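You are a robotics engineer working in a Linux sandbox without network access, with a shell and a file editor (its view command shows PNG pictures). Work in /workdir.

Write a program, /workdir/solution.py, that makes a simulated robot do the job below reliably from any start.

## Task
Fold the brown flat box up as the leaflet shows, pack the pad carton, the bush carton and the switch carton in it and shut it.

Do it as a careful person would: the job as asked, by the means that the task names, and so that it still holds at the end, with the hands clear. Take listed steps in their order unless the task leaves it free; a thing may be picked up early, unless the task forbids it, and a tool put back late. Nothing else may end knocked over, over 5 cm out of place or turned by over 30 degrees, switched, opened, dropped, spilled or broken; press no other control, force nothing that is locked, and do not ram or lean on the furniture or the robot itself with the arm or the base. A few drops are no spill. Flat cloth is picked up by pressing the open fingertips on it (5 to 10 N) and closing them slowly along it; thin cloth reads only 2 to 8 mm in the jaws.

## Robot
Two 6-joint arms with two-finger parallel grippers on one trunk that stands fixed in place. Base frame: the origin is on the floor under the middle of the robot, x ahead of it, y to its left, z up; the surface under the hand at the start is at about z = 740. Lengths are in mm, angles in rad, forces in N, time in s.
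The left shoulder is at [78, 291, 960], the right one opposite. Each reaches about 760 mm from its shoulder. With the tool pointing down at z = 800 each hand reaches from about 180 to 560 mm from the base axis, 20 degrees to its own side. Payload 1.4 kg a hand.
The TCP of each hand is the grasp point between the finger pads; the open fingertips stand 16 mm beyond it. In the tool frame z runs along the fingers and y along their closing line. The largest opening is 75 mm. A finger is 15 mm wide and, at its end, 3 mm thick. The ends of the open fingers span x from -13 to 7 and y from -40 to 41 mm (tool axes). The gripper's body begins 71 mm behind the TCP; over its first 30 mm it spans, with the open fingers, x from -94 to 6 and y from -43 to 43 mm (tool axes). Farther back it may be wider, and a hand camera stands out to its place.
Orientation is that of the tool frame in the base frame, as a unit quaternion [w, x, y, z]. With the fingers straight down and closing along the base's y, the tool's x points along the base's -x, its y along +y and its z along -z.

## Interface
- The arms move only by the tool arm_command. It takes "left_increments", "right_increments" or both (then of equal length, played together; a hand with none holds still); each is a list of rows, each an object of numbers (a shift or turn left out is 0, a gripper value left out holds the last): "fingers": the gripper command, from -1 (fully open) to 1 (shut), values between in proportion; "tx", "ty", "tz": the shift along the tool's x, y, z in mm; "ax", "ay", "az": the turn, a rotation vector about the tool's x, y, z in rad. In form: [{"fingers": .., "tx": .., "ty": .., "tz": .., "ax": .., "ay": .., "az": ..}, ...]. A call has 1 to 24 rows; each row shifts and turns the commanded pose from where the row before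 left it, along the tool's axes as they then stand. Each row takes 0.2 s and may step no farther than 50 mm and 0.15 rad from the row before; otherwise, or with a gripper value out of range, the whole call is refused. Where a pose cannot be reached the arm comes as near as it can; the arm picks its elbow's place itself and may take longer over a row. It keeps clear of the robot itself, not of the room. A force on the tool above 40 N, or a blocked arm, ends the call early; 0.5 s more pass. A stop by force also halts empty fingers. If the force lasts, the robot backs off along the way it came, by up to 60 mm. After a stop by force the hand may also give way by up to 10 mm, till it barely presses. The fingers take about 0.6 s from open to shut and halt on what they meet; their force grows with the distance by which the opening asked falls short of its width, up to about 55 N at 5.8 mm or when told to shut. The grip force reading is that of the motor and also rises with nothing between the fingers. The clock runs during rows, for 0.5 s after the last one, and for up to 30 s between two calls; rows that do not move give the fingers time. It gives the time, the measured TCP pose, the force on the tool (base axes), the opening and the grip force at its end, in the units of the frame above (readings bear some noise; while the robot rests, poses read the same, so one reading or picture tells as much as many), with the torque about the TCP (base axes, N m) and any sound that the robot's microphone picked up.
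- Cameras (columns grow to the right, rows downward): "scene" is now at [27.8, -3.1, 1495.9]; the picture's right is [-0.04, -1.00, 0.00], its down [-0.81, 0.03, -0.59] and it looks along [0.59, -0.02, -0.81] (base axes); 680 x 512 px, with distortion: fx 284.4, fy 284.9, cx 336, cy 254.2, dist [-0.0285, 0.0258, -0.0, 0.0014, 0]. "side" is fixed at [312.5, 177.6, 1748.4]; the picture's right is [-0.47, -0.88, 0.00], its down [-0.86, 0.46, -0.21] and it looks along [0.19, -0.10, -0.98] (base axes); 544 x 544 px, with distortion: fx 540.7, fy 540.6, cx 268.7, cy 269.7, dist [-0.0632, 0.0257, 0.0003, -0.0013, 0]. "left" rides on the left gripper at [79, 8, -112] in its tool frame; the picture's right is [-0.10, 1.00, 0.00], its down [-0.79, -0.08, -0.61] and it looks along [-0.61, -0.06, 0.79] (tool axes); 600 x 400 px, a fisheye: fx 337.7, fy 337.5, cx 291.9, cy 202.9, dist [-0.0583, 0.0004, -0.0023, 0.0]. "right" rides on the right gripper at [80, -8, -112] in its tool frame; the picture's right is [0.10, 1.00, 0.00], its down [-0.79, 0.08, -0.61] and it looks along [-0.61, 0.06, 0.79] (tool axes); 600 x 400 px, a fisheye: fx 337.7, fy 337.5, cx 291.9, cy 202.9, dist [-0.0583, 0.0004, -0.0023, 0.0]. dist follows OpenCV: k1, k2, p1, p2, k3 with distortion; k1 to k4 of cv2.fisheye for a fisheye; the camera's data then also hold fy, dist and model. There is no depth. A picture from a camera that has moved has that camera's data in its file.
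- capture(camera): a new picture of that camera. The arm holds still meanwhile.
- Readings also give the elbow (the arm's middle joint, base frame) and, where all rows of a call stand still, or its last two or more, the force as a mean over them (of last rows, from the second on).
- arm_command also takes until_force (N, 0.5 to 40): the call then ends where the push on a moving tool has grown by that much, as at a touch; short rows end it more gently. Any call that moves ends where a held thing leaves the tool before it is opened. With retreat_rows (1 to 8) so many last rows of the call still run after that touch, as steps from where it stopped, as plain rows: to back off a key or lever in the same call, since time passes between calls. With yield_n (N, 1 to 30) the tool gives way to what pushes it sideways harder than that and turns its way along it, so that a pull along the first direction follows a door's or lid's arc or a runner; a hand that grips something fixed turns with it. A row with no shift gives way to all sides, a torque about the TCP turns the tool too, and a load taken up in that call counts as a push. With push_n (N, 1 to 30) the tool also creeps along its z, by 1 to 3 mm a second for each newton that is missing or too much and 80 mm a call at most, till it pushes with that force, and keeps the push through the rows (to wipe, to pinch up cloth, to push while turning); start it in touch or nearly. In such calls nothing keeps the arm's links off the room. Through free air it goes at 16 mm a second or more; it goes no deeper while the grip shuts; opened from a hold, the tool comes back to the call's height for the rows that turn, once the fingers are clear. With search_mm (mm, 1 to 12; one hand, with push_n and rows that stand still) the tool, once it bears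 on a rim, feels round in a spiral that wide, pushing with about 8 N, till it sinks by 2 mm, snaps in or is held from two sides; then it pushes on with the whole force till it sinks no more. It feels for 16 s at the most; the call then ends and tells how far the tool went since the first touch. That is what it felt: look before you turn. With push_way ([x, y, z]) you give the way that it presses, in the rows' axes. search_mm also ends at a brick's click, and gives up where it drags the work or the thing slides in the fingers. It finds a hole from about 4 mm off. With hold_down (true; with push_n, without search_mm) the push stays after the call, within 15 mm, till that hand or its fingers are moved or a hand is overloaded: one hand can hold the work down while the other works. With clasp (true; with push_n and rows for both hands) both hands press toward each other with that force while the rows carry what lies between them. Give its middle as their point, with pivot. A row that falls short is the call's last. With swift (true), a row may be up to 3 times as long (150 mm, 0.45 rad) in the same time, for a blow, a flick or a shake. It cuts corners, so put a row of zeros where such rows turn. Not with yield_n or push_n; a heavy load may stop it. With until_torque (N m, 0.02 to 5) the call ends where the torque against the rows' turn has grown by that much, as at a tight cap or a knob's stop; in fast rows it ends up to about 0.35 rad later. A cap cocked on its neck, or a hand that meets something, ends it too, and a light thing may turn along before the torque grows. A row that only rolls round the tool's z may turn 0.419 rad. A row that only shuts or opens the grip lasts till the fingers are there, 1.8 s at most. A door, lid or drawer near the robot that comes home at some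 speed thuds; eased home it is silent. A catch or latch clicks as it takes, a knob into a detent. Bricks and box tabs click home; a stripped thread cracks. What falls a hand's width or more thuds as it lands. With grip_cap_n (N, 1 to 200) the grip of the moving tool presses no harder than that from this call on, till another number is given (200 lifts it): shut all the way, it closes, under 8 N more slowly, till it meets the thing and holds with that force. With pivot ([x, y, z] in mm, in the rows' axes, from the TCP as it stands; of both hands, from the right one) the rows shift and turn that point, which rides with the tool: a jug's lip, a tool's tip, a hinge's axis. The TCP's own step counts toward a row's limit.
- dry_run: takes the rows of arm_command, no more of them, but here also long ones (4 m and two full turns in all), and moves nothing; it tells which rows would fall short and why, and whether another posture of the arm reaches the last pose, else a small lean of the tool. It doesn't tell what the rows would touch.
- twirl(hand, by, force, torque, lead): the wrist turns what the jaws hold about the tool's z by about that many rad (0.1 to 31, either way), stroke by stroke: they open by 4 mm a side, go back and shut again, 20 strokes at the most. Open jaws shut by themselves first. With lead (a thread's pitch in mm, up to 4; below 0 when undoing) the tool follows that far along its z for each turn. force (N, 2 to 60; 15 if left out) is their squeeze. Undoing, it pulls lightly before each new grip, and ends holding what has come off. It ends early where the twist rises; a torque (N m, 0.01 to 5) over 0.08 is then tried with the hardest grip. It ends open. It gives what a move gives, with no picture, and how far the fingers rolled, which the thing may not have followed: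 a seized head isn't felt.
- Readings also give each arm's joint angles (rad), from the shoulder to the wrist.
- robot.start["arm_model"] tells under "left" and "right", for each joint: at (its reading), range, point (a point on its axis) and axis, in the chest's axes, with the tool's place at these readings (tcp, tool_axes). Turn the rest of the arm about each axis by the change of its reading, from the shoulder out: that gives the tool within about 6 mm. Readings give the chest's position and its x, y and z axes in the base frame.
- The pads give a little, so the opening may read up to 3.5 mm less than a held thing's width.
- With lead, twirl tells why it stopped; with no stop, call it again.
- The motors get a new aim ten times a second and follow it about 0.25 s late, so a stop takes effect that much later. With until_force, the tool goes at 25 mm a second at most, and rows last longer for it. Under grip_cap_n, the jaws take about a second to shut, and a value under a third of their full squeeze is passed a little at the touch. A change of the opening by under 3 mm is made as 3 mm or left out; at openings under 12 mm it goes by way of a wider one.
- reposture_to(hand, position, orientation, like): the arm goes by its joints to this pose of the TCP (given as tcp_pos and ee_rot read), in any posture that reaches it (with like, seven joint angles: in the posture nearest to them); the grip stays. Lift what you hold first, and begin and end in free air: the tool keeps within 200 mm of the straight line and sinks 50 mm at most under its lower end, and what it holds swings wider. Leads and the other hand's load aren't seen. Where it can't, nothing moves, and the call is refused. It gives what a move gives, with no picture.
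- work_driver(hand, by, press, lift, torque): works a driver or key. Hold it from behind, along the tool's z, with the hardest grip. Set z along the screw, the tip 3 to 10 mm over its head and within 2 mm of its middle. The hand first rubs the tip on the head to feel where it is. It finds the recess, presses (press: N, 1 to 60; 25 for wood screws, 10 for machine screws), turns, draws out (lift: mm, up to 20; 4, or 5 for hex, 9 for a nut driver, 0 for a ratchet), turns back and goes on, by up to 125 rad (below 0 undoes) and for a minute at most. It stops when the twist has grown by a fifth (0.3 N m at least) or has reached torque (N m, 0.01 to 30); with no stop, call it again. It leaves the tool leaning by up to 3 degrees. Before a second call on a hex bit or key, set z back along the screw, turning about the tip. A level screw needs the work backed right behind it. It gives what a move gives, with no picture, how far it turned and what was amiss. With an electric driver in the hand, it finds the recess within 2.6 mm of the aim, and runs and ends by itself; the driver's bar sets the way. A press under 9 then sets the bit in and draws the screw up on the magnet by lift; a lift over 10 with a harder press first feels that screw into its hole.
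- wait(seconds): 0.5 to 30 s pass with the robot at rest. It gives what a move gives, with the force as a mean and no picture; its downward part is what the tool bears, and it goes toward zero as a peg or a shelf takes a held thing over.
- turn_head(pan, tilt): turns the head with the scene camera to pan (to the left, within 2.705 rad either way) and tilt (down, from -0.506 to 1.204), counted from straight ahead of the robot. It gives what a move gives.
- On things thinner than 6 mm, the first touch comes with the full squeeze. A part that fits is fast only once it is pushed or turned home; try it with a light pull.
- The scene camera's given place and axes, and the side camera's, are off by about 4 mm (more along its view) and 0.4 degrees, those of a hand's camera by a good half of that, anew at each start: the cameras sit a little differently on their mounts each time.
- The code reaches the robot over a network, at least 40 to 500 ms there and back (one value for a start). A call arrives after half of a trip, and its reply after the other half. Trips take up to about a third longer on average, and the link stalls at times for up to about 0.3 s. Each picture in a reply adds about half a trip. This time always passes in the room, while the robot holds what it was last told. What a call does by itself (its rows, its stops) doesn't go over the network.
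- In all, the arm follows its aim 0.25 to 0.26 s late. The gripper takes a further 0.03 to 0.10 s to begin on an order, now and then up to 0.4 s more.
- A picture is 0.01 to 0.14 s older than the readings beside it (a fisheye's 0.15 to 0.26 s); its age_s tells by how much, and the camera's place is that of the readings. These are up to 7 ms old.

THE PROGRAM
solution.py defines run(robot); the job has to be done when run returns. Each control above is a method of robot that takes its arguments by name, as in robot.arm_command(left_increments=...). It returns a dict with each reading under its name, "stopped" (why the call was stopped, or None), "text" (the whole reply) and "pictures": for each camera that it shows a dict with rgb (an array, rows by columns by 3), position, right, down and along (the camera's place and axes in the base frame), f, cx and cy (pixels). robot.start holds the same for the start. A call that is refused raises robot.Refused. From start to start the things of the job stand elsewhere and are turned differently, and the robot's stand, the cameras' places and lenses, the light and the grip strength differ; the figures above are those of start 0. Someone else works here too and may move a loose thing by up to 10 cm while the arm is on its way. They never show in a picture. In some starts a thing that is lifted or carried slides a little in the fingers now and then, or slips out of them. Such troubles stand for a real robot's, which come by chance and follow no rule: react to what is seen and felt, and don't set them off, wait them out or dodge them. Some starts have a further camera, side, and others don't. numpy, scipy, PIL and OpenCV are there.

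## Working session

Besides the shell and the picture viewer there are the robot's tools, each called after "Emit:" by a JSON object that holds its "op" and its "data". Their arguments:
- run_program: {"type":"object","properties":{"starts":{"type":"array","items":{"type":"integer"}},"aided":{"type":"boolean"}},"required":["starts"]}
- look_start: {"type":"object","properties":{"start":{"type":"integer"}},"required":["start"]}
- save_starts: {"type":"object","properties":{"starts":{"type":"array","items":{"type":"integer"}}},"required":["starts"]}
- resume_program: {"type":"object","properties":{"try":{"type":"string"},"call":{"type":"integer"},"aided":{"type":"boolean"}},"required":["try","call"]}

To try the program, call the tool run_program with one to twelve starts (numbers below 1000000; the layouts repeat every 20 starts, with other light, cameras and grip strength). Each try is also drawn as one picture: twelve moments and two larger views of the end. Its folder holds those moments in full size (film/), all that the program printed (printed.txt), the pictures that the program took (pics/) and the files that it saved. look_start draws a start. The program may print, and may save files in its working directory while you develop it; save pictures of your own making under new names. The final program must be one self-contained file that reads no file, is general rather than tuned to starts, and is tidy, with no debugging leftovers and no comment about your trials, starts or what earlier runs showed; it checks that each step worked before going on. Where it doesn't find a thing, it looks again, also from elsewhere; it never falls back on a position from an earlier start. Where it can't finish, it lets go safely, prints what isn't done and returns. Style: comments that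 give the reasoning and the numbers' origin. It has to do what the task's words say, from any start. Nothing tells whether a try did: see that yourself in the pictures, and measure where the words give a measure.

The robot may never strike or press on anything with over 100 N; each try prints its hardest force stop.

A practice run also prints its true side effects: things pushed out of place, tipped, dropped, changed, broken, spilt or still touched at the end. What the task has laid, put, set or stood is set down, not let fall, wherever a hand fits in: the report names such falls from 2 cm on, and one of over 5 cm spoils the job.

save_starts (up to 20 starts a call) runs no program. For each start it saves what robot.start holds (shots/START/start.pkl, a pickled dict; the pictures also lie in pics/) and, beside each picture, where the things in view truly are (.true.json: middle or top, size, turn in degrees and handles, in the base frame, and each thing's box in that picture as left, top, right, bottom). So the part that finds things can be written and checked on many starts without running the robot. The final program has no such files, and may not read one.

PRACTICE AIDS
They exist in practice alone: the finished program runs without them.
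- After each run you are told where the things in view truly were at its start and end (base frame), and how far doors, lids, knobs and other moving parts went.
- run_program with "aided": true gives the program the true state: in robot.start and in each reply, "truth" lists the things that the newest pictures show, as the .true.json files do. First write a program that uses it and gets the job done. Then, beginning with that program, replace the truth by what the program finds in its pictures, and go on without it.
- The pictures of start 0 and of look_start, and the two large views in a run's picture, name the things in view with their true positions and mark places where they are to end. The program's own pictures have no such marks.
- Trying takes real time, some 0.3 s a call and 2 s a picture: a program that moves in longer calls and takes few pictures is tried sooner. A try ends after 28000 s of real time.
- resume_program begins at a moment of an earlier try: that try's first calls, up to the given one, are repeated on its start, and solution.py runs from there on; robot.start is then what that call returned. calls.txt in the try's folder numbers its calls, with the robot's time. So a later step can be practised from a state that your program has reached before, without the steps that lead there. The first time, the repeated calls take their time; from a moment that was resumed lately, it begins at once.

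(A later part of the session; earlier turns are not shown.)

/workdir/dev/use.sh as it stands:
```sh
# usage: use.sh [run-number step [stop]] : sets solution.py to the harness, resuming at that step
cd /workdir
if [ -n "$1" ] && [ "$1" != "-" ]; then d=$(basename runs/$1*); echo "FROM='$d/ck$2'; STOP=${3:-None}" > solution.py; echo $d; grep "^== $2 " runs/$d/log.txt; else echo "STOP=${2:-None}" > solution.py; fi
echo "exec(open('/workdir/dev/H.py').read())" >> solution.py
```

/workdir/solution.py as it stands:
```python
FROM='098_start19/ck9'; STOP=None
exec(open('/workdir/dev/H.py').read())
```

```bash
cd /workdir; cat src/i_fold.py
```

```text
# ---------------------------------------------------------------- folding the tray

# The least angles at which the creases have to rest. A side that leans out holds its ears up under
# the top, an ear that stands out jams the wall that is raised against it, and a wing lands on the
# side instead of going in behind it. The flap only needs a start.
LEAST = {"side": 84, "ear": 84, "wing": 82, "flap": 55}


def is_folded(cell, crease):
    return cell.belief.angle(crease) >= LEAST[crease if crease in LEAST else crease[0]]


def check_creases(cell, creases, *groups):
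    """Measures these groups of creases, or else these creases one by one, and checks the latter."""
    cell.inspect(*groups or [[crease] for crease in creases])
    for crease in creases:
        if not is_folded(cell, crease):
            raise Trouble(f"{crease} stands at {cell.belief.angle(crease):.0f} degrees")


def work_places(cell):
    """Where the flat blank lies for its far side, its near side, the ears and front, and the back.

    Both arms reach its middle at about 370. The far side has to stay clear of the leaflet, the
    near side's edge (152 from the middle) has to lie on the bench, and so has most of the base.
    """
    edge = cell.bench_edge
    return {"far": cell.place(max(335, edge + 75), 30), "near": cell.place(max(385, edge + 170), 30),
            "front": cell.place(368), "back": cell.place(385, 0, 15)}


def overfold_side(cell, sweep, start, top):
    """Takes a side from start up and over to top, holds it there and lets it come back upright."""
    arm, crease = sweep.arm, sweep.crease
    depth = min(12, crease.at(51, start)[2] - TABLE - 1.5)

    def on_pad(angle):
        return crease.at(51, angle) + sweep.axes[:, 2] * np.interp(angle, (25, 70), (depth, 14))

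    def push(angle):
        """The pad's friction lets its push on the edge point 25 degrees above level at the most."""
        rise = 25 - 0.4 * max(0, angle - 30)
        lever = np.interp(angle, (65, 80), (51, 45)) * np.sin((angle + rise) * DEG)
        return 0.9 * YIELD_TORQUE / lever * crease.way(180 - rise)

    cell.go(arm, sweep.step(on_pad(start) + crease.way() * 7, speed=60), sweep.step(on_pad(start), push(start), 40))
    for angle in (30, 48, 66, 84):
        if angle > start:
            sweep.to(angle, on_pad(angle), push(angle), (0.6, 0))
    radius = np.clip(sweep.reached()[0], 30, 38)

    def tip(angle, torque, turn=90):
        return crease.at(radius, angle), crease.way(angle + turn) * torque / radius

    for angle in (102, 120, 137):
        sweep.to(angle, *tip(angle, 0.95 * YIELD_TORQUE), (0.6, 0))
    # From 136 degrees on the ears meet the flat walls and bend back, which takes ever more torque.
    for torque in range(220, 660, 70):
        angle = max(angle + 0.7, sweep.reached()[1] + 1)
        cell.go(arm, sweep.step(*tip(angle, torque, 100)))
        if sweep.reached()[1] > top:
            break
    cell.pause(12)
    cell.go(arm, sweep.step(*tip(angle, YIELD_TORQUE)),
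            *[sweep.step(*tip(back, YIELD_TORQUE * max(0, back - 90) / 60), 100) for back in (135, 119, 103, 88, 72)],
            sweep.step(crease.at(35, 70) + crease.plane(5, 50)))


def fold_side(cell, which):
    """The back hand holds the base down in line with the push, and the front hand folds."""
    near, arm = which == "near", cell.front
    sx = cell.mirror if near else -cell.mirror
    name = ("side", sx)
    if is_folded(cell, name):
        return
    bring(cell, work_places(cell)[which])
    cell.park(arm)
    hold = Hold(cell, cell.back, (-40 * sx, 47), stance(cell, 95 if near else 110, 16), 50)
    crease = Crease(cell, 101.5 * sx, -28, (sx, 0))
    # Pitched, the hand's body stays on its own arm's side of the holding hand.
    axes, start = crease.hand(6, cell.way(0, -1), -30), cell.belief.angle(name)
    sweep = Sweep(cell, arm, crease, axes, crease.pad_corner(axes, 50), 0.5)
    if start < 9:
        # On the near side, an upright hand gives least under the push and the lift together.
        spot, pitch = (15, 0) if near else (-25, -30)
        start = flick(cell, Crease(cell, 101.5 * sx, spot, (sx, 0)), crease.hand(6, cell.way(0, -1), pitch),
                      50, 50.9, 7, (10, 23, 38), hold)
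        cell.go(arm, sweep.step(crease.at(60, start)))
    else:
        cell.go(arm, arm.off(sweep.step(crease.at(58, start), opening=50), UP * 70))
        cell.look(arm)
        hold.press(17, crease.way() * 2)
    overfold_side(cell, sweep, start, 148 if start < 60 else 152)
    hold.leave()
    cell.belief.expect(name, 87, 5)
    for sy in (1, -1):
        cell.belief.expect(("ear", sx, sy), -30, 15)
    cell.belief.shaken(5, 1)


def fold_ears(cell, sy):
    """Each arm folds the two ears at its own end, while the other holds the blank's other end."""
    arm = cell.back if sy > 0 else cell.front
    bring(cell, work_places(cell)["front"])
    cell.park(arm)
    hold = Hold(cell, cell.other(arm), (0, -160 if sy > 0 else 200), stance(cell, 180 + 80 * sy, 12), 70)
    hold.press(15)
    for sx in (cell.mirror, -cell.mirror):
        name = ("ear", sx, sy)
        if not is_folded(cell, name):
            roll_over(cell, arm, name, (131.5 * sx, 68 * sy), (0, sy), (sx, 0), 41, 166, 6, (0, -10, 10))
    hold.leave()


# The front wall is rolled over the ears by the two fingers as a fork. Each row gives the hand's
# slant, the opening, and the force outward and upward that the creases then need.
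# First the inner fingertip (at so many mm out and up from the crease) bends the inner wall down:
BEND = [(0, 84, 20, 4, -2, 0), (-10, 84, 25, 44, -3, -1), (-20, 75, 30, 46, -3, -3), (-24, 63, 35, 44, -1, -5),
        (-23, 52, 35, 38, 0, -8)]
# Then the hand rights itself about the outer fingertip, which keeps the front wall upright:
PIVOT = [(37, 45, -3, -7), (30, 42, -3, -6), (23, 39, -4, -5), (12, 34, -5, -4), (0, 29, -6, -3)]
# It leans on inward, which lifts the tabs over the floor as the inner fingertip brings them home:
TUCK = [(-8, 30, -5, -1), (-15, 32, -4, 0), (-15, 26, -4, 0), (-15, 21, -4, 0)]
# Last, in a light grip, righting the hand and pressing down draw the inner wall into its slots:
SEAT = [(-8, 13, -4, -3), (0, 10, -4, -6), (0, 10, -4, -12), (0, 10, -4, -18), (0, 10, -4, -24)]


def roll_front(cell, crease, start):
    """start is the angle of the strip's edge, or None where the top has been bent before."""
    def step(out, up, slant, opening, force_out=0.0, force_up=0.0, outer=False, depth=0.0):
        axes = crease.hand(slant)
        point = crease.fingertip(axes, opening, outer) - UP * depth
        return Step(crease.hinge + crease.plane(out, up), axes, point, opening,
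                    crease.plane(force_out, force_up), 60 if outer else 100)

    def lift(angle, force=0.0, gap=0.0):
        """The flat strip's edge lies on the back of the shut fingers, 22 mm above their end."""
        cos, sin = np.cos(angle * DEG), np.sin(angle * DEG)
        return step(106 * cos + 0.5 + gap, 106 * sin - 20.7, 20, 4, -force * sin, force * cos)

    def on_wall(angle, row, depth, gap=0.0):
        """The outer finger's pad on the front wall's top edge."""
        return step(51 * np.cos(angle * DEG) + CARD / 2 + gap, 51 * np.sin(angle * DEG) + 1.5, *row, True, depth)

    arm, wall = cell.front, cell.belief.angle("front")
    if start is None:
        cell.go(arm, arm.off(on_wall(wall, (25, 75, 0, 0), 12, 8), UP * 80), on_wall(wall, (25, 75, 0, 0), 12, 8),
                on_wall(max(wall, 65), (25, 75, -1.5, 0), 14), step(5, 35, 30, 75, -2, 0, True))
    else:
        cell.go(arm, step(112, 80, 10, 40), lift(start + 20, gap=30), lift(start, gap=10), lift(start),
                *[lift(*row) for row in ((35, 0.8), (50, 1.3), (65, 1.5), (80, 1.6)) if row[0] > start])
    # One call for each row, as the fingers need the time to follow.
    for row in BEND[3 if start is None else 0:]:
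        cell.go(arm, step(*row))
    for row in PIVOT:
        cell.go(arm, step(CARD / 2, 23, *row, outer=True))
    for row in TUCK:
        cell.go(arm, on_wall(90, row, 31))
    cell.grip(arm, on_wall(90, (-15, 17, -4, 0), 31), 35, 5)
    for number, row in enumerate(SEAT):
        if number < 2 or cell.clicks < 2:
            cell.go(arm, *[replace(on_wall(90, row, 31), opening=0)] * 2, grip_cap_n=10)
    cell.go(arm, replace(on_wall(90, (0, 10, -2, 0), 31), opening=0))
    cell.go(arm, *[on_wall(90, (0, 30, 0, 0), 31, 10)] * 2, step(11, 90, 0, 30, outer=True), grip_cap_n=200)


def fold_front(cell):
    if cell.clicks:
        return
    arm, crease = cell.front, Crease(cell, 0, -71.5, (0, -1))
    wall, bent = cell.belief.angle("front"), cell.belief.angle("top") + cell.belief.angle("inner")
    bring(cell, work_places(cell)["front"])
    hold = Hold(cell, cell.back, (0, 30), cell.back.easy_axes(cell.at(0, 30), 22, -62), 0)
    if wall + bent / 2 < 14:
        # Front wall, top and inner wall rise as one strip, as the innermost crease takes most torque.
        start = flick(cell, crease, crease.hand(6), 40, 105.5, 4, (6, 14, 24, 32, 40, 48, 55), hold) - 3
    else:
        cell.look(cell.back)
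        hold.press(16)
        start = wall + bent / 2 - 3 if bent < 35 else None
    roll_front(cell, crease, start)
    hold.leave()


def check_front(cell):
    """The tabs click as they go home. Without that the wall springs back out."""
    if not cell.clicks:
        cell.inspect(STRIP)
        raise Trouble("the tabs have not clicked home")
    # The tabs take hold with the top 8 degrees short of level. They square the sides and ears, too.
    for name in [*STRIP, ("side", 1), ("side", -1), ("ear", 1, -1), ("ear", -1, -1)]:
        cell.belief.expect(name, {"top": 82, "inner": 98}.get(name, 90), 0.5)
    cell.park()
    cell.survey()


# ---------------------------------------------------------------- folding the lid

class Handle:
    """The front hand holds the box by its doubled front wall, to move it and to hold it down."""

    def __init__(self, cell):
        self.cell, self.arm = cell, cell.front
        cell.go(self.arm, self.arm.off(self.step(opening=40), UP * 80))
        cell.look(self.arm)
        cell.go(self.arm, self.step(speed=80))
        cell.grip(self.arm, self.step(), 25, 5)
        self.pose = self.step()

    def step(self, **changes):
        """Toward the far side, the hand leaves the near side to its camera and clears the plate."""
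        cell = self.cell
        return Step(cell.at(-55 * cell.mirror, -67.9, 24), hand_axes(-UP, cell.way(cell.mirror, 0)), **changes)

    def moved(self, turn, pivot, shift=ZERO, **changes):
        return Step(pivot + turn @ (self.pose.at - pivot) + shift, turn @ self.pose.axes, **changes)

    def press(self):
        self.cell.go(self.arm, replace(self.pose, speed=30), replace(self.pose, force=-UP * 8, speed=60))

    def carry(self, goal):
        belief, middle = self.cell.belief, self.cell.at(0, 0)
        end = self.moved(rot(UP * wrap(goal[2] - belief.mean[2])), middle, vec(*goal[:2], TABLE) - middle)
        self.cell.go(self.arm, replace(self.pose, speed=60), replace(self.pose, at=self.pose.at + UP * 8, speed=60),
                     replace(end, at=end.at + UP * 8, speed=100))
        self.pose, belief.mean[:3] = end, goal
        belief.shaken(4, 2)
        self.press()
        if self.arm.opening < 5:
            raise Trouble("the box slipped out of the fingers")

    def let_go(self):
        self.cell.go(self.arm, replace(self.pose, speed=60), *[replace(self.pose, opening=30)] * 2,
                     self.arm.off(self.pose, UP * 70))
        self.cell.belief.shaken(2, 1)


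class Lid(Crease):
    """The back wall, the lid and its flap as a chain. Their angles all count from the level."""

    def __init__(self, cell):
        super().__init__(cell, 0, 71.5, (0, 1))

    def angles(self):
        return np.cumsum([self.cell.belief.angle(name) for name in ("back", "lid", "flap")])

    def expect(self, *angles):
        for name, angle in zip(("back", "lid", "flap"), np.diff(np.r_[0, angles])):
            self.cell.belief.expect(name, angle, 6)

    def along(self, back, lid, length=133.0):
        return self.hinge + 51 * self.way(back) + length * self.way(lid)

    def by_flap(self, back, lid, flap, opening=0, pull=0.0, lift=0.0, out=18.0, shift=ZERO):
        """The back hand on the flap. It comes from 28 degrees nearer, as its wrist needs that."""
        near = self.cell.way(self.cell.mirror, 0)
        return Step(self.along(back, lid) + out * self.way(flap) + shift,
                    hand_axes(-lean(self.way(flap), near, 28), near), TIP, opening,
                    pull * self.way(lid) + lift * self.way(lid + 90), 100)

    def take_flap(self, *angles, shift=ZERO):
        arm = self.cell.back
        self.cell.go(arm, replace(self.by_flap(*angles, 70, out=90, shift=shift), speed=FAST),
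                     self.by_flap(*angles, 70, shift=shift), self.by_flap(*angles, 20, shift=shift))
        self.cell.grip(arm, self.by_flap(*angles, shift=shift), 200, 1)

    def leave_flap(self, *angles):
        arm = self.cell.back
        held = arm.opening > 1
        self.cell.go(arm, self.by_flap(*angles), *[self.by_flap(*angles, 35)] * 2, self.by_flap(*angles, 35, out=80))
        self.expect(*angles)
        self.cell.look(arm)
        self.cell.park(arm)
        if not held:
            raise Trouble("the flap slipped out of the fingers")


def is_raised(cell):
    """From 50 degrees on, a hand can get at the lid's wings."""
    return Lid(cell).angles()[1] > 50


def tip_up_flap(cell, handle, lid):
    """Tips the box onto its front edge, which lifts the flap off the bench into the other hand."""
    pivot = cell.at(0, -73)

    def tipped(angle):
        turn = rot(cell.way(1, 0) * angle * DEG)
        return handle.moved(turn, pivot, speed=100), pivot + turn @ (lid.hinge - pivot) - lid.hinge

    cell.go(cell.front, *[tipped(angle)[0] for angle in (0, 8, 16, 24, 32)])
    # Under their own weight the back wall and the lid sag by 4 and 2 degrees.
    lid.take_flap(28, 26, 31, shift=tipped(32)[1])
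    cell.move({cell.front: [tipped(angle)[0] for angle in (24, 16, 8, 0)],
               cell.back: [lid.by_flap(28, 30, 31, shift=tipped(angle)[1]) for angle in (24, 16, 8, 0)]})
    handle.press()


def raise_back(cell):
    if is_raised(cell):
        return
    handle, lid, arm = Handle(cell), Lid(cell), cell.back
    handle.carry(work_places(cell)["back"])
    cell.sees_box()
    if lid.angles()[1] < 20:
        tip_up_flap(cell, handle, lid)
    else:
        lid.take_flap(*lid.angles())
    cell.go(arm, *[lid.by_flap(back, back + 9, back + 3, pull=1.5, lift=0.8) for back in (35, 48, 60, 72, 82, 90)])
    cell.pause(3)
    # With the lid kept upright, pushing it down swings the back wall out and so folds the lid's crease.
    cell.go(arm, *[lid.by_flap(back, 100, 94, pull=pull, lift=1)
                   for back, pull in ((75, 0), (60, -1), (45, -2.5), (28, -4))])
    cell.pause(3)
    cell.go(arm, lid.by_flap(33, 88, 88, pull=-2))
    lid.leave_flap(42, 68, 70)
    handle.let_go()


def check_back(cell):
    cell.inspect(COVER, ["flap"])
    if not is_raised(cell):
        raise Trouble("the lid has not stayed up")


def fold_wings(cell):
    """The box is turned so that the back hand reaches each wing along its crease."""
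    handle = Handle(cell)
    for sx, place in ((cell.mirror, cell.place(388, 98, -21)), (-cell.mirror, cell.place(380, 100, -33))):
        if not is_folded(cell, ("wing", sx)):
            handle.carry(place)
            roll_over(cell, cell.back, ("wing", sx), (97 * sx, 224), (sx, 0), (0, 1), 31, 168, 10)
            cell.belief.expect("flap", -6, 6)  # the rolling fingers brush it backward
    cell.park(cell.back)
    handle.carry(packing_place(cell))
    handle.let_go()


def fold_flap(cell):
    """The lid is lowered while the hand rolls the flap over, as the wrist cannot follow it otherwise."""
    handle, lid, arm = Handle(cell), Lid(cell), cell.back
    if not is_folded(cell, "flap"):
        handle.carry(cell.place(395, 0, 18))
        cell.sees_box()
        start, top = lid.angles(), vec(20, 32, 160)
        lid.take_flap(*start)
        cell.go(arm, *[lid.by_flap(*start + (top - start) * share, lift=-1.2 * share)
                       for share in np.arange(1, 9) / 8])
        cell.pause(5)
        rest = vec(23, 44, 44 + springback(top[2] - top[1]) + 2)
        cell.go(arm, *[lid.by_flap(*angles) for angles in np.linspace(top, rest, 5)[1:]])
        lid.leave_flap(*rest)
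    handle.carry(packing_place(cell))
    handle.let_go()


def packing_place(cell):
    """Within both arms' reach with upright hands, and wholly on the bench."""
    return cell.place(max(368, cell.bench_edge + 110))
```

```bash
cd /workdir; cat src/j_pack.py src/k_shut.py src/z_main.py; cat dev/H.py; cat dev/sum.sh dev/last.sh
```

```text
# ---------------------------------------------------------------- the cartons

# The cartons' places along the box. Between them and to the walls is room for an opened finger.
SLOTS = {"pad": 0, "bush": -58, "switch": 58}


def locate(cell, name):
    """A carton's place and turn, from the head, else from the hands held over the bench."""
    for at in (PARKED, WIDE):
        cell.park(at=at)
        place = find_carton(cell.survey(), name)
        if place is not None:
            return place
    for arm, y in itertools.product(cell.arms, (450, 250)):
        cell.go(arm, arm.above(vec(380, y * arm.side, 960), opening=75))
        picture = cell.picture(arm)
        cell.belief.observe(picture)
        cell.park(arm)
        place = find_carton(picture, name)
        if place is not None:
            return place
    raise Trouble(f"the {name} carton is not in view")


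def plan_grasp(arm, name, place, goal, yaws, slants):
    """The least tilted hand that reaches a carton both at its place and, at one of the yaws, at goal.

    Gives the tool's axes at both. Beyond the pitches here the hand's body or camera meets the bench.
    """
    at, tilts = vec(*place[:2], TABLE + 4), itertools.product((0, -10, 10, -20, 20, -30, -40), slants)
    for pitch, slant in sorted(tilts, key=lambda tilt: abs(tilt[0]) + 2 * abs(tilt[1])):
        for sign in (1, -1):
            along = rot(UP * place[2]) @ AHEAD * sign
            axes = rot(along * slant * DEG) @ hand_axes(-UP, along, pitch)
            if arm.margin(at, axes) > 0.12:
                for yaw in yaws:
                    turned = rot(UP * (yaw - place[2])) @ axes
                    if arm.margin(goal, turned) > 0.12:
                        return axes, turned
    return None


def carry_carton(cell, arm, name, place, goal, yaws, height, slants=(0,)):
    """Takes a carton by its long faces and sets it down at goal, lifted by height on the way."""
    width = CARTONS[name][1]
    # The hand looks from right above. If the carton is elsewhere by then, it follows and looks again.
    for _ in range(4):
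        grasp = plan_grasp(arm, name, place, goal, yaws, slants)
        if grasp is None:
            raise Trouble(f"the {name} carton is out of reach")
        take = Step(vec(*place[:2], TABLE + 4), grasp[0], opening=75)
        cell.go(arm, arm.off(take, UP * 130), arm.off(take, UP * 60))
        picture = cell.picture(arm)
        cell.belief.observe(picture)
        before, place = place, find_carton(picture, name, place)
        if place is None:
            raise Trouble(f"the {name} carton is not under the hand")
        turn = wrap(2 * (place[2] - before[2])) / 2
        place[2] = before[2] + turn
        if np.linalg.norm(place[:2] - before[:2]) < 25 and abs(turn) < 15 * DEG:
            break
    take = Step(vec(*place[:2], TABLE + 4), rot(UP * turn) @ grasp[0], speed=60)
    put = Step(goal + UP * 4.5, grasp[1], speed=60)
    cell.go(arm, arm.off(take, UP * 28, opening=min(75, width + 30), speed=150), take)
    cell.grip(arm, take, 20, width - 8)
    cell.go(arm, arm.off(take, UP * 15, speed=60), arm.off(take, UP * height, speed=150),
            arm.off(put, UP * height, speed=180), arm.off(put, UP * min(height, 55), speed=150))
    if arm.opening < width - 8:
        raise Trouble(f"the {name} carton slipped out of the fingers")
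    cell.go(arm, replace(put, at=put.at + UP * 6), replace(put, force=-UP, speed=20))
    cell.go(arm, *[replace(put, opening=width + 10)] * 3, arm.off(put, UP * 60, speed=80), arm.off(put, UP * 200))


def nearer_arm(cell, place):
    return cell.left if place[1] > 0 else cell.right


def slot(cell, name):
    """Where a carton goes in the box, and the two yaws at which it lies across the box there."""
    yaw = cell.belief.mean[2]
    return cell.at(SLOTS[name] * cell.mirror, 3, CARD), (yaw + 90 * DEG, yaw - 90 * DEG)


def set_aside(cell, name, place, taken):
    """Moves a carton to the nearest free bench that an upright hand reaches well."""
    arm = nearer_arm(cell, place)
    cell.park(at=WIDE)
    view = View(cell.survey(), TABLE)
    way = np.linalg.norm(view.places - place[:2], axis=-1)
    bench = cv2.morphologyEx((view.bench | view.card | (way < 60)).astype("u1"), cv2.MORPH_CLOSE, np.ones((3, 3)))
    clear = cv2.distanceTransform(bench, cv2.DIST_L2, 5) * view.step
    apart = cv2.distanceTransform(1 - view.mask(taken), cv2.DIST_L2, 5) * view.step
    reach = np.linalg.norm(view.places - arm.foot[:2], axis=-1)
    # Room is worth far more than a short way. With 60 mm of bench and 80 to other things it is enough.
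    room = np.minimum(np.minimum(clear - 60, apart - 80), 0)
    merit = np.where((reach > 250) & (reach < 450), 20 * room - way, -np.inf)
    goal = vec(*view.places[np.unravel_index(merit.argmax(), merit.shape)], TABLE)
    yaws = place[2] + vec(0, 30, -30, 60, -60) * DEG
    carry_carton(cell, arm, name, place, goal, yaws, 35, (0, 8, -8, 16, -16, 24, -24))
    cell.park(arm)
    return goal


def outline_at(place):
    return [vec(*place[:2], TABLE) + np.c_[outline, np.zeros(len(outline))] @ rot(UP * place[2]).T
            for _, outline in OUTLINES]


def clear_bench(cell):
    """Sets those cartons aside that lie within 65 mm of the blank's ways."""
    stops = [cell.belief.mean[:3], *work_places(cell).values()]
    ways = [np.vstack(outline_at(a) + outline_at(b)) for a, b in zip(stops, stops[1:])]
    hulls = [cv2.convexHull(way[:, :2].astype("f4")) for way in ways]
    cell.park(at=WIDE)
    picture = cell.survey()
    places = {name: find_carton(picture, name) for name in CARTONS}
    places = {name: locate(cell, name) if place is None else place for name, place in places.items()}
    for name, place in places.items():
        if max(cv2.pointPolygonTest(hull, place[:2].tolist(), True) for hull in hulls) > -65:
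            others = [footprint(other, places[other]) for other in places if other != name]
            places[name] = set_aside(cell, name, place, ways + others)


def footprint(name, place):
    corners = np.array([(x, y, 0) for x in (-0.5, 0.5) for y in (-0.5, 0.5)]) * CARTONS[name]
    return corners @ rot(UP * place[2]).T + (*place[:2], TABLE)


def is_packed(cell, name, place):
    """Whether the carton lies within the walls, with 8 mm to the sides, where the wings go in."""
    corners = (footprint(name, place) - cell.at(0, 0)) @ rot(UP * cell.belief.mean[2])
    return bool((np.abs(corners[:, :2]) < (90, 58)).all())


def pack(cell, name):
    place = locate(cell, name)
    if is_packed(cell, name, place):
        return
    arm = nearer_arm(cell, place)
    # A slanted hand would hold the carton tilted, so one that lies too far out is first fetched in.
    if plan_grasp(arm, name, place, *slot(cell, name), (0,)) is None:
        picture = cell.survey()
        others = [(other, find_carton(picture, other)) for other in CARTONS if other != name]
        set_aside(cell, name, place, cell.belief.shape().panels() + [footprint(*o) for o in others if o[1] is not None])
        place = locate(cell, name)
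    # The front arm only has to clear the 54 mm wall, the back arm the open lid.
    top = max(corners[:, 2].max() for corners in cell.belief.shape().panels()) - TABLE
    carry_carton(cell, arm, name, place, *slot(cell, name), 70 if arm is cell.front else top + 15)


def check_packed(cell, name):
    if not is_packed(cell, name, locate(cell, name)):
        raise Trouble(f"the {name} carton does not lie in its place")


# ---------------------------------------------------------------- shutting the lid

class Shutting(Lid):
    """The two hands' poses while the lid is shut.

    The back wall springs outward. Unless it stands square while the wings go in, they catch on
    its ears, so the back hand pushes the lid close to their common crease and not at its end.
    """

    def on_lid(self, back, lid, length, slant, opening, push=0.0, gap=0.0):
        """The back hand's inner fingertip on the lid, so far from the back wall."""
        axes, normal = self.hand(slant), self.way(lid + 90)
        return Step(self.along(back, lid, length) - (CARD + gap) * normal, axes,
                    self.fingertip(axes, opening, False), opening, push * normal, 100)

    def on_both(self, push=0.0, inward=0.0):
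        """Its outer fingertip also on the back wall, with the lid at 148 degrees."""
        span = self.at(42, 87) - self.on_lid(87, 148, 52, 0, 0).at
        step = self.on_lid(87, 148, 52, np.arctan2(-span[2], span @ self.way()) / DEG, np.linalg.norm(span), push)
        return replace(step, force=step.force - inward * self.way())

    def fence(self, y, z, slant, force=0.0):
        """The front hand's shut fingers, which keep the light box from sliding away."""
        return Step(self.cell.at(0, y, z), self.hand(-slant), TIP, 0, force * self.way(), 80)

    def on_end(self, lid, flap, push=0.0, inward=0.0, gap=0.0, fork=None, speed=60):
        """The front hand's upper fingertip on the lid's end and its lower one on the flap.

        fork gives the hand's slant and opening instead, where the lower finger is to stay off.
        """
        upper = self.along(89, lid, 111) - (CARD / 2 + gap) * self.way(lid + 90)
        span = upper - (self.along(89, lid) + 25 * self.way(lid + flap) - CARD / 2 * self.way(lid + flap + 90))
        slant, opening = fork or (np.arctan2(span[2], span @ self.way()) / DEG, np.linalg.norm(span))
        axes = self.hand(-slant)
        return Step(upper, axes, self.fingertip(axes, opening), opening,
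                    push * self.way(lid + 90) + inward * self.way(), speed)


def shut_lid(cell):
    front, back, lid = cell.front, cell.back, Shutting(cell)

    def both(back_steps, front_steps):
        count = max(len(back_steps), len(front_steps))
        cell.move({arm: steps + steps[-1:] * (count - len(steps))
                   for arm, steps in ((back, back_steps), (front, front_steps))})

    if is_shut(cell):
        return
    cell.park()
    cell.survey()
    start = lid.angles()[:2]
    under = lid.on_lid(*start, 27, 60, 0, gap=22)
    both([Step(under.at + lid.plane(150, 110), lid.hand(35), opening=0, speed=FAST)],
         [replace(lid.fence(-110, 100, 30), speed=FAST)])
    cell.look(front)
    under = lid.on_lid(*start, 27, 60, 0, gap=22)
    both([replace(under, at=under.at + lid.plane(70, 20)), under], [lid.fence(-95, 70, 30), lid.fence(-76, 25, 38)])
    # Back wall, lid, place on the lid, slant, opening and push: the lid's crease gives more than the wall's.
    rows = [(*start, 27, 60, 0, 0), (40, 70, 27, 52, 0, 0.8), (55, 88, 27, 42, 0, 1.2), (70, 106, 25, 36, 0, 1.8),
            (82, 120, 23, 34, 40, 2.3), (90, 130, 23, 34, 60, 2.7), (90, 140, 30, 34, 75, 3), (89, 147, 42, 34, 75, 2.7)]
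    for row in rows:
        if row[1] >= start[1]:
            both([lid.on_lid(*row)], [lid.fence(-75, 25, 38, min(row[-1], 2))])
    both([replace(lid.on_both(1.2), speed=40)], [lid.fence(-75, 25, 38, 1)])
    cell.go(front, lid.fence(-90, 30, 38), replace(lid.fence(-125, 110, 25), speed=150),
            lid.on_end(150, 70, gap=25, fork=(20, 60), speed=150), lid.on_end(153, 70, 1.5, fork=(20, 60)))
    # At 158 degrees the flap's edge is just above the front wall. It is bent in behind it and led down.
    both([lid.on_both(0, 1)], [lid.on_end(158, 72, 1.8, fork=(20, 50))])
    both([lid.on_both(0, 2.5), lid.on_both(0, 4.5)], [lid.on_end(158, 85, 1.8, 1.5), lid.on_end(158, 106, 1.8, 3.5)])
    cell.go(front, lid.on_end(162, 106, 1.8, 3.5, speed=30), lid.on_end(166, 103, 2, 3.5, speed=30))
    both([lid.on_both(0, 2.5), lid.on_both(0, 1)],
         [lid.on_end(166, 90, 2.5, 2, fork=(15, 36)), lid.on_end(167, 90, 2.5, fork=(0, 50))])
    for angle, push in ((174, 3), (180, 4), (180, 10)):
        cell.go(front, lid.on_end(angle, 90, push, fork=(0, 50), speed=30))
    cell.pause(5)
    cell.go(back, lid.on_both(), back.off(lid.on_both(), lid.plane(50, 90)))
    cell.go(front, *[lid.on_end(180, 90, gap=gap, fork=(0, 50), speed=speed) for gap, speed in ((0, 30), (10, 10), (130, 100))])
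    lid.expect(88, 178, 266)


def is_shut(cell):
    back, lid = Lid(cell).angles()[:2]
    return back > 80 and lid > 173


def check_shut(cell):
    cell.inspect(COVER)
    if not is_shut(cell):
        raise Trouble(f"the lid stands {180 - Lid(cell).angles()[1]:.0f} degrees open")


# ---------------------------------------------------------------- the job

# Places of the left hand, with tilt and roll, that all show the blank and spread over the joints'
# working ranges, so that the arm's errors can be told apart.
SIGHTS = [(260, 130, 880, 0, 0), (330, 170, 830, 15, 80), (400, 40, 820, 20, -30), (300, -60, 830, 20, -90),
          (430, 110, 800, 0, 90), (300, 60, 790, 10, 30), (380, 200, 800, -10, 0)]


def find_blank(cell):
    cell.read(cell.robot.turn_head(pan=0, tilt=0.95))
    cell.restart()
    cell.park(at=WIDE, opening=75)
    cell.bench_edge = find_bench_edge(cell.survey())
    cell.mirror = 1 if np.cos(cell.belief.mean[2]) < 0 else -1


def calibrate(cell, arm):
    fits = 0
    for x, y, z, tilt, roll in SIGHTS:
        at = vec(x, y * arm.side + cell.belief.mean[1] / 2, z)
        cell.go(arm, arm.above(at, tilt, roll, 75))
        fits += cell.sees_box(arm)
    cell.park(arm)
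    if fits < 4:
        raise Trouble(f"the {arm.name} hand does not see the blank")


def job(cell):
    """The steps in the leaflet's order: what, how it is done, and how it is checked."""
    yield "find the blank", lambda: find_blank(cell), cell.survey
    for arm in cell.arms:
        yield f"calibrate the {arm.name} arm", lambda: calibrate(cell, arm), cell.survey
    yield "make room", lambda: clear_bench(cell), cell.survey
    for which, sx in (("far", -cell.mirror), ("near", cell.mirror)):
        yield (f"fold up the {which} side", lambda: fold_side(cell, which),
               lambda: check_creases(cell, [("side", sx)], [("side", sx)], [("ear", sx, 1)], [("ear", sx, -1)]))
    for which, sy in (("front", -1), ("back", 1)):
        yield (f"fold in the {which} ears", lambda: fold_ears(cell, sy),
               lambda: check_creases(cell, [("ear", 1, sy), ("ear", -1, sy)]))
    yield "roll the front wall over", lambda: fold_front(cell), lambda: check_front(cell)
    yield "fold up the back", lambda: raise_back(cell), lambda: check_back(cell)
    yield "fold in the wings", lambda: fold_wings(cell), lambda: check_creases(cell, [("wing", 1), ("wing", -1)])
    yield "fold in the flap", lambda: fold_flap(cell), lambda: check_creases(cell, ["flap"])
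    for name in CARTONS:
        yield f"pack the {name} carton", lambda: pack(cell, name), lambda: check_packed(cell, name)
    yield "shut the lid", lambda: shut_lid(cell), lambda: check_shut(cell)


def attempt(cell, what, work, check):
    """Tries a step up to four times. Each try leaves out what the last check found done."""
    for _ in range(4):
        done = True
        for part in (work, check):
            try:
                part()
            except (Trouble, cell.robot.Refused) as trouble:
                print(f"{what}: {trouble}")
                done = False
                with suppress(Trouble, cell.robot.Refused):
                    cell.back_off()
        if done:
            return True
    return False


def run(robot):
    cell = Cell(robot)
    steps = job(cell)
    for what, work, check in steps:
        if not attempt(cell, what, work, check):
            print("Not done:", ", ".join([what] + [step[0] for step in steps]))
            return
    print("The box is folded, packed and shut.")
# harness for the final source: logs truth against belief, checkpoints each step, resumes
SRC='/workdir/src'
exec(open('/workdir/dev/h.py').read())
def caller():
    f=sys._getframe(2); n=[]
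    while f and len(n)<1:
        if f.f_code.co_name not in('go','move','_mv','each','both','grip','park','<lambda>','fit','look','<listcomp>','to','_ft'): n.append('%s:%d'%(f.f_code.co_name,f.f_lineno))
        f=f.f_back
    return n[0]
def errs(c):
    r=c.robot; t=r.T.get('brown flat box'); o=''
    if t and 'brown flat box' in r.fresh: o='dbox %s %.1f'%(c.belief.mean[:2]-t['centre'][:2],wrap(c.belief.mean[2]-t['yaw']*DEG)/DEG)
    return o+''.join(' %s:%.0f/%.0f'%(nm(k),c.belief.angle(k),v) for k,v in r.angles().items() if abs(c.belief.angle(k)-v)>2.5)
def things(c):
    r=c.robot; o=''; seen=vars(r).setdefault('cs',{})
    for n in CARTONS:
        t=r.T.get(n+' carton')
        if t:
            v=np.r_[t['centre'],t['yaw'],t.get('tilt',0)]
            if n not in seen or np.abs(seen[n]-v).max()>3: seen[n]=v; o+=' %s%s'%(n,v.round().astype(int).tolist())
    return o
_move,_obs,_attempt,_find,_scan=Cell.move,Belief.observe,attempt,find_carton,Belief.scan
def _mv(c,paths,*a,**k):
    try: _move(c,paths,*a,**k)
    finally:
        B=rot(UP*c.belief.mean[2]); o=''
        for arm,st in paths.items():
            s=st[-1]; e=(arm.where(TIP if s.point is None else s.point)-s.at)@B
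            o+=' %s e%s o%.0f F%s'%('fb'[arm is c.back],e.round().astype(int).tolist(),arm.opening,(arm.felt@B).round().astype(int).tolist())
        LOG(caller()+o.replace(', ',','),c.robot.say()+things(c))
def _ft(b,pic,*a):
    r=_obs(b,pic,*a); LOG('   fit p%d'%CELL.robot.pics,r,errs(CELL)); return r
def _sc(b,pic,ranges):
    _scan(b,pic,ranges); LOG('   scan',{nm(k):(round(b.angle(k)),CELL.robot.T.get('brown flat box '+{v:n for n,v in SHORT.items()}[k],{}).get('now')) for k in ranges})
def find_carton(pic,name,*a,**k):
    p=_find(pic,name,*a,**k); t=CELL.robot.T.get(name+' carton')
    LOG('   find',name,None if p is None else '%s %.0f'%(p[:2]-t['centre'][:2],wrap(2*(p[2]-t['yaw']*DEG))/2/DEG) if t else p); return p
_pic=Cell.picture
def _p(c,arm=None):
    r=c.robot; r.pics=r.n+1; p=_pic(c,arm); d={k:v for k,v in vars(p).items() if k not in('light','brown','hidden','rgb')}
    pickle.dump(dict(pic=d,png=cv2.imencode('.png',p.rgb[...,::-1])[1],belief=plain(c.belief),angles={k:r.T['brown flat box '+n].get('now',0) for n,k in SHORT.items() if 'brown flat box '+n in r.T},box=r.box(),index=c.index,T={n:r.T.get(n+' carton') for n in CARTONS}),open('p%03d.pkl'%r.n,'wb'))
    return p
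if 'Off' not in globals(): Cell.move,Belief.observe,Belief.scan,Cell.picture=_mv,_ft,_sc,_p
_sights=Cell.sights
def _si(c,creases):
    pics=_sights(c,creases); r=c.robot
    pickle.dump(dict(pics=[{k:v for k,v in vars(p).items() if k not in('light','brown','hidden')} for p in pics],belief=plain(c.belief),creases=creases,angles={k:r.T['brown flat box '+n].get('now',0) for n,k in SHORT.items() if 'brown flat box '+n in r.T},box=r.box(),index=c.index),open('sight%03d.pkl'%r.n,'wb'))
    return pics
if 'Off' not in globals(): Cell.sights=_si
def key(rep): return '%.1f_%d'%(rep['t'],round(1000*sum(rep['left_joint angles']+rep['right_joint angles'])))
def run(robot):
    global CELL,print
    import builtins,traceback
    def print(*a): LOG('PRINT',*a); builtins.print(*a)
    spy=Spy(robot); spy.pics=0; first=0; spy.t=0
    if globals().get('FROM'):
        CELL=c=restore(spy,FROM); first=c.index; LOG('from',FROM)
        vars(c).update({k:v for k,v in vars(Cell(Spy(type('R',(),dict(start=pickle.load(open('/workdir/shots/13/start.pkl','rb')),Refused=0))))).items() if k not in vars(c)})
    else: CELL=c=Cell(spy)
    t0=time.time()
    try:
        for i,(what,work,doubts) in enumerate(job(c)):
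            if i<first: continue
            c.index=i; LOG('==',i,what,'call',spy.n,'t',spy.t,'real %.0f'%(time.time()-t0))
            if i: checkpoint(c,'ck%d'%i)
            if i==globals().get('STOP'): return
            if not attempt(c,what,work,doubts): LOG('FAILED',what); c.back_off(); break
        c.picture(); spy.told={}; spy.lb=''; spy.cs={}; LOG('END',spy.say(),things(c),'t',spy.t,'real %.0f'%(time.time()-t0))
    except Exception: LOG('CRASH',traceback.format_exc()[-900:])
def checkpoint(c,name):
    pickle.dump(dict(n=c.robot.n,cell=plain(c),refs={},belief=plain(c.belief),left=plain(c.left),right=plain(c.right)),open(name+'.pkl','wb'))
# usage: sum.sh n : summary of the last n runs
for d in $(ls -d /workdir/runs/* | tail -${1:-1}); do echo "$(basename $d)"; grep -E "^(PRINT|FAILED|END|CRASH|[A-Za-z]*Error)|   ! " $d/log.txt | grep -v "click" | cut -c1-${W:-230}; done
d=$(ls -d /workdir/runs/* | tail -1); echo $d; cut -c1-${W:-170} $d/log.txt
```

```bash
cd /workdir; cat dev/h.py; cat /tmp/e.py; sh dev/use.sh 099_start19 13; grep -n "^==" runs/099_start19/log.txt; tail -30 runs/099_start19/log.txt | cut -c1-200
```

```text
# dev harness: logging, truth, checkpoints
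import glob, pickle, json, sys, time, os
for _f in sorted(glob.glob(''+globals().get('SRC','/workdir/dev/src_old')+'/*.py')): exec(compile(open(_f).read(),_f,'exec'))
np.set_printoptions(suppress=True,precision=1,linewidth=200)
_log=open('log.txt','w')
def LOG(*a): _log.write(' '.join(map(str,a))+'\n'); _log.flush()
SHORT={'front wall':'front','wall top':'top','inner wall':'inner','back wall':'back','lid':'lid','lid flap':'flap','right side':('side',1),'left side':('side',-1),'right lid wing':('wing',1),'left lid wing':('wing',-1),
 'right back ear':('ear',1,1),'right front ear':('ear',1,-1),'left back ear':('ear',-1,1),'left front ear':('ear',-1,-1)}
def nm(k): return k if isinstance(k,str) else k[0][0]+''.join('+-'[s<0] for s in k[1:])
class Spy:
    def __init__(s,r): s.r=r; s.start=r.start; s.Refused=r.Refused; s.n=0; s.last=r.start; s.T={}; s.told={}; s.note(r.start)
    def note(s,rep):
        s.last=rep; s.t=rep.get('t',vars(s).get('t',0))
        for t in rep.get('truth',[]): s.T[t['name']]=t
        s.fresh={t['name'] for t in rep.get('truth',[])}
    def __getattr__(s,k):
        f=getattr(s.r,k)
        def g(**kw):
            s.n+=1; rep=f(**kw)
            if k!='dry_run':
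                s.note(rep)
                for l in rep['text'].split('\n'):
                    if any(w in l for w in('sound','short','stopped','reach','click','hear','thud')) and 'held thing' not in l: LOG('   !',s.n,l[:70 if 'held thing' in l else 200])
            return rep
        return g
    def angles(s): return {k:s.T['brown flat box '+n].get('now',0) for n,k in SHORT.items() if 'brown flat box '+n in s.fresh}
    def box(s):
        t=s.T.get('brown flat box'); return None if t is None else vec(*t['centre'][:2],t['yaw'])
    def say(s):
        t=s.T.get('brown flat box',{}); b='box %s %s t%s '%([int(v) for v in t['centre']],t['yaw'],t['tilt']) if t else ''; b,s.lb=(b if b!=vars(s).get('lb') else ''),b
        return ('#%d '%s.n)+b+' '.join('%s=%.0f'%(nm(k),v) for k,v in s.angles().items() if abs(v-s.told.get(k,0))>1.5 and not s.told.update({k:v}))
def plain(o): return {k:v for k,v in vars(o).items() if not isinstance(v,(Belief,Arm,Spy,Cell)) and k not in('arms','robot','step') and not callable(v)}
def checkpoint(c,name):
    d=dict(n=c.robot.n,cell=plain(c),refs={k:v.name for k,v in vars(c).items() if isinstance(v,Arm)},belief=plain(c.belief),left=plain(c.left),right=plain(c.right))
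    pickle.dump(d,open(name+'.pkl','wb')); LOG('CHECKPOINT',name,'call',c.robot.n,'t',c.robot.last.get('t'))
def restore(robot,path,cls=None):
    d=pickle.load(open('/workdir/runs/'+path+'.pkl','rb')); c=object.__new__(cls or Cell); vars(c).update(d['cell']); c.robot=robot; robot.n=d['n']
    c.belief=Belief(); vars(c.belief).update(d['belief'])
    for h in('left','right'):
        a=object.__new__(Arm); vars(a).update(d[h]); a.belief=c.belief; setattr(c,h,a); p,ax=a.pose_at(a.goal_joints); a.step=Step(p+ax@TIP,ax,TIP,None,a.force,60); vars(a).setdefault('readings',robot.start.get(h+'_joint angles'))
    c.arms=(c.left,c.right)
    for k,v in d['refs'].items(): setattr(c,k,getattr(c,v))
    return c
def overlay(pic,shape):
    im=pic.rgb.copy()
    for u in silhouette(shape,pic)[2]:
        if np.abs(u).max()<2000: cv2.circle(im,(int(round(u[0])),int(round(u[1]))),1,(255,0,0),-1)
    return im
def save(name,im): cv2.imwrite(name+'.png',im[...,::-1])
def guarded(fn,c):
    import traceback
    try: fn(c)
    except (Exception,SystemExit): LOG(traceback.format_exc()[-400:])
def sub(p,a,b,n=1):
    s=open(p).read(); assert s.count(a)>=1,(p,a); open(p,'w').write(s.replace(a,b) if n==0 else s.replace(a,b,n))
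def cut(p,a,b,new):
    s=open(p).read(); i=s.index(a); j=s.index(b,i) if b else len(s); open(p,'w').write(s[:i]+new+s[j:])
099_start19
== 13 pack the bush carton call 439 t 938.9 real 531
2:== 9 fold up the back call 316 t 0 real 0
54:== 10 fold in the wings call 362 t 721.1 real 171
95:== 11 fold in the flap call 401 t 848.0 real 387
123:== 12 pack the pad carton call 427 t 910.8 real 494
138:== 13 pack the bush carton call 439 t 938.9 real 531
   fit p569 245 dbox [0.9 2.7] 0.0 front:96/90 back:23/27 lid:21/14 w-:96/92 e+-:101/90 e--:95/90
   find bush None
locate:10 f e[1,0,-1] o74 F[1,2,-1] b e[1,0,-2] o75 F[2,-2,-1] #570 
   fit p571 236 dbox [1.6 2.6] 0.1
   find bush None
locate:15 f e[2,1,-1] o74 F[-1,-1,0] #572 
   fit p573 40 dbox [0.9 2.4] 0.1 front:96/90 e+-:101/90 e--:96/90
locate:18 f e[1,0,1] o74 F[-2,-1,1] #574 
   find bush None
locate:15 f e[1,0,0] o74 F[3,-1,-1] #575 
   fit p576 154 dbox [0.5 2.2] 0.1 front:96/90 s-:93/89 e+-:101/90 e-+:105/91 e--:96/90
locate:18 f e[2,0,-1] o74 F[-1,0,0] #577 
   find bush None
locate:15 b e[0,0,-1] o75 F[4,-2,-2] #578 
   fit p579 38 dbox [0.3 2.3] 0.0 front:96/90 back:23/27 lid:20/14 w-:96/92 e+-:101/90 e--:96/90
locate:18 b e[0,1,-1] o75 F[-3,1,1] #580 
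   find bush None
locate:15 b e[3,0,-1] o75 F[2,1,-2] #581 
   fit p582 192 dbox [0.3 2.5] 0.1 back:23/27 lid:20/14 s-:93/89 w-:96/92 e-+:105/91
locate:18 b e[1,1,-2] o75 F[-2,1,0] #583 
   find bush None
PRINT pack the bush carton: the bush carton is not in view
back_off:110 f e[0,-1,0] o74 F[0,-1,-1] #584 
back_off:110 b e[3,1,-2] o75 F[0,-1,-1] #585 
back_off:112 f e[0,-1,0] o74 F[1,1,-1] b e[1,0,-1] o75 F[0,0,1] #586 
FAILED pack the bush carton
back_off:110 f e[1,0,1] o74 F[1,0,-2] #587 
back_off:110 b e[0,-1,-1] o75 F[0,1,0] #588 
back_off:112 f e[1,-2,0] o74 F[0,0,0] b e[-2,0,0] o75 F[0,1,1] #589 
END #590 box [370, -2, 741] -180.0 t0 front=90 top=82 inner=97 back=27 lid=14 flap=70 w+=91 w-=92 e++=90 e+-=90 e--=90  pad[367, -4, 751, 90, 0] bush[434, -4, 753, -89, 0] switch[317, -390, 751, -72, 
```

Emit:
{"op": "resume_program", "data": {"try": "099_start19", "call": 439, "aided": true}}

```text
start 19: the program ran to its end; ended at 1174 s after 121 calls; force stops 0; side effects: none; picture: runs/100_start19/film.png
truly, at the start (base frame, mm): brown flat box middle [362.0, 166.0, 741.0], turned 152.0 degrees; pad carton middle [419.0, 461.0, 748.0], turned -111.0 degrees; brown flat box inside top [361.0, 165.0, 743.0], turned 152.0 degrees; bush carton middle [380.0, -187.0, 750.0], turned 165.0 degrees; switch carton middle [464.0, -70.0, 751.0], turned -70.0 degrees; brown flat box lid middle [273.0, -1.0, 741.0], turned to -0.0 degrees (shut 90.0, open 0.0); brown flat box lid flap middle [232.0, -78.0, 741.0], turned to 0.0 degrees (shut 90.0, open 0.0); brown flat box left lid wing middle [374.0, -58.0, 741.0], turned to 0.0 degrees (shut 90.0, open 0.0); brown flat box back wall middle [316.0, 80.0, 741.0], turned to -0.0 degrees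 (shut 90.0, open 0.0); brown flat box right lid wing middle [169.0, 51.0, 741.0], turned to 0.0 degrees (shut 90.0, open 0.0); brown flat box left back ear middle [429.0, 21.0, 741.0], turned to 0.0 degrees (shut 90.0, open 0.0); brown flat box front wall middle [408.0, 252.0, 741.0], turned to -0.0 degrees (shut 90.0, open 0.0); brown flat box right side middle [250.0, 226.0, 741.0], turned to 0.0 degrees (shut 90.0, open 0.0); brown flat box right back ear middle [204.0, 140.0, 741.0], turned to 0.0 degrees (shut 90.0, open 0.0); brown flat box right front ear middle [296.0, 312.0, 741.0], turned to -0.0 degrees (shut 90.0, open 0.0); brown flat box wall top middle [421.0, 277.0, 741.0], turned to -0.0 degrees (shut 90.0, open 0.0)
truly, at the end (base frame, mm): brown flat box middle [367.0, 79.0, 741.0], turned -179.0 degrees; pad carton middle [364.0, 77.0, 751.0], turned 91.0 degrees; brown flat box inside top [367.0, 78.0, 743.0], turned -179.0 degrees; bush carton middle [426.0, 78.0, 753.0], turned -89.0 degrees; switch carton middle [309.0, 79.0, 754.0], turned 91.0 degrees; brown flat box wall top middle [367.0, 148.0, 793.0], turned to 82.4 degrees (shut 90.0, open 0.0); brown flat box front wall middle [367.0, 151.0, 767.0], turned to 89.5 degrees (shut 90.0, open 0.0); brown flat box inner wall middle [367.0, 144.0, 768.0], turned to 96.7 degrees (shut 90.0, open 0.0); brown flat box lid flap middle [369.0, -70.0, 912.0], turned to 73.1 degrees (shut 90.0, open 0.0); brown flat box lid middle [369.0, -57.0, 838.0], turned to 18.3 degrees (shut 90.0, open 0.0); brown flat box right side middle [266.0, 78.0, 767.0], turned to 90.1 degrees (shut 90.0, open 0.0); brown flat box right lid wing middle [272.0, -41.0, 849.0], turned to 91.0 degrees (shut 90.0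, open 0.0); brown flat box left side middle [469.0, 80.0, 767.0], turned to 88.9 degrees (shut 90.0, open 0.0); brown flat box left lid wing middle [465.0, -40.0, 849.0], turned to 92.1 degrees (shut 90.0, open 0.0)
truly, parts that move: brown flat box lid turns from 90 (shut) to 0 (open) degrees: -0 at the start, -1.9 to 55.6 on the way, 18.3 at the end; brown flat box lid flap turns from 90 (shut) to 0 (open) degrees: 0 at the start, -20.8 to 125.2 on the way, 73.1 at the end; brown flat box left lid wing turns from 90 (shut) to 0 (open) degrees: 0 at the start, -5.3 to 157 on the way, 92.1 at the end; brown flat box back wall turns from 90 (shut) to 0 (open) degrees: -0 at the start, -1.1 to 90.5 on the way, 46 at the end; brown flat box right lid wing turns from 90 (shut) to 0 (open) degrees: 0 at the start, -1.2 to 157.6 on the way, 91 at the end; brown flat box left back ear turns from 90 (shut) to 0 (open) degrees: 0 at the start, 0 to 91 on the way, 90.8 at the end; brown flat box front wall turns from 90 (shut) to 0 (open) degrees: -0 at the start, -0 to 90.5 on the way, 89.5 at the end; brown flat box right side turns from 90 (shut) to 0 (open) degrees: 0 at the start, 0 to 90.2 on the way, 90.1 at the end
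shut the lid: the lid stands 76 degrees open
shut the lid: the box is not where it was
shut the lid: the lid stands 76 degrees open
shut the lid: the box is not where it was
shut the lid: the lid stands 76 degrees open
shut the lid: the box is not where it was
shut the lid: the lid stands 76 degrees open
```

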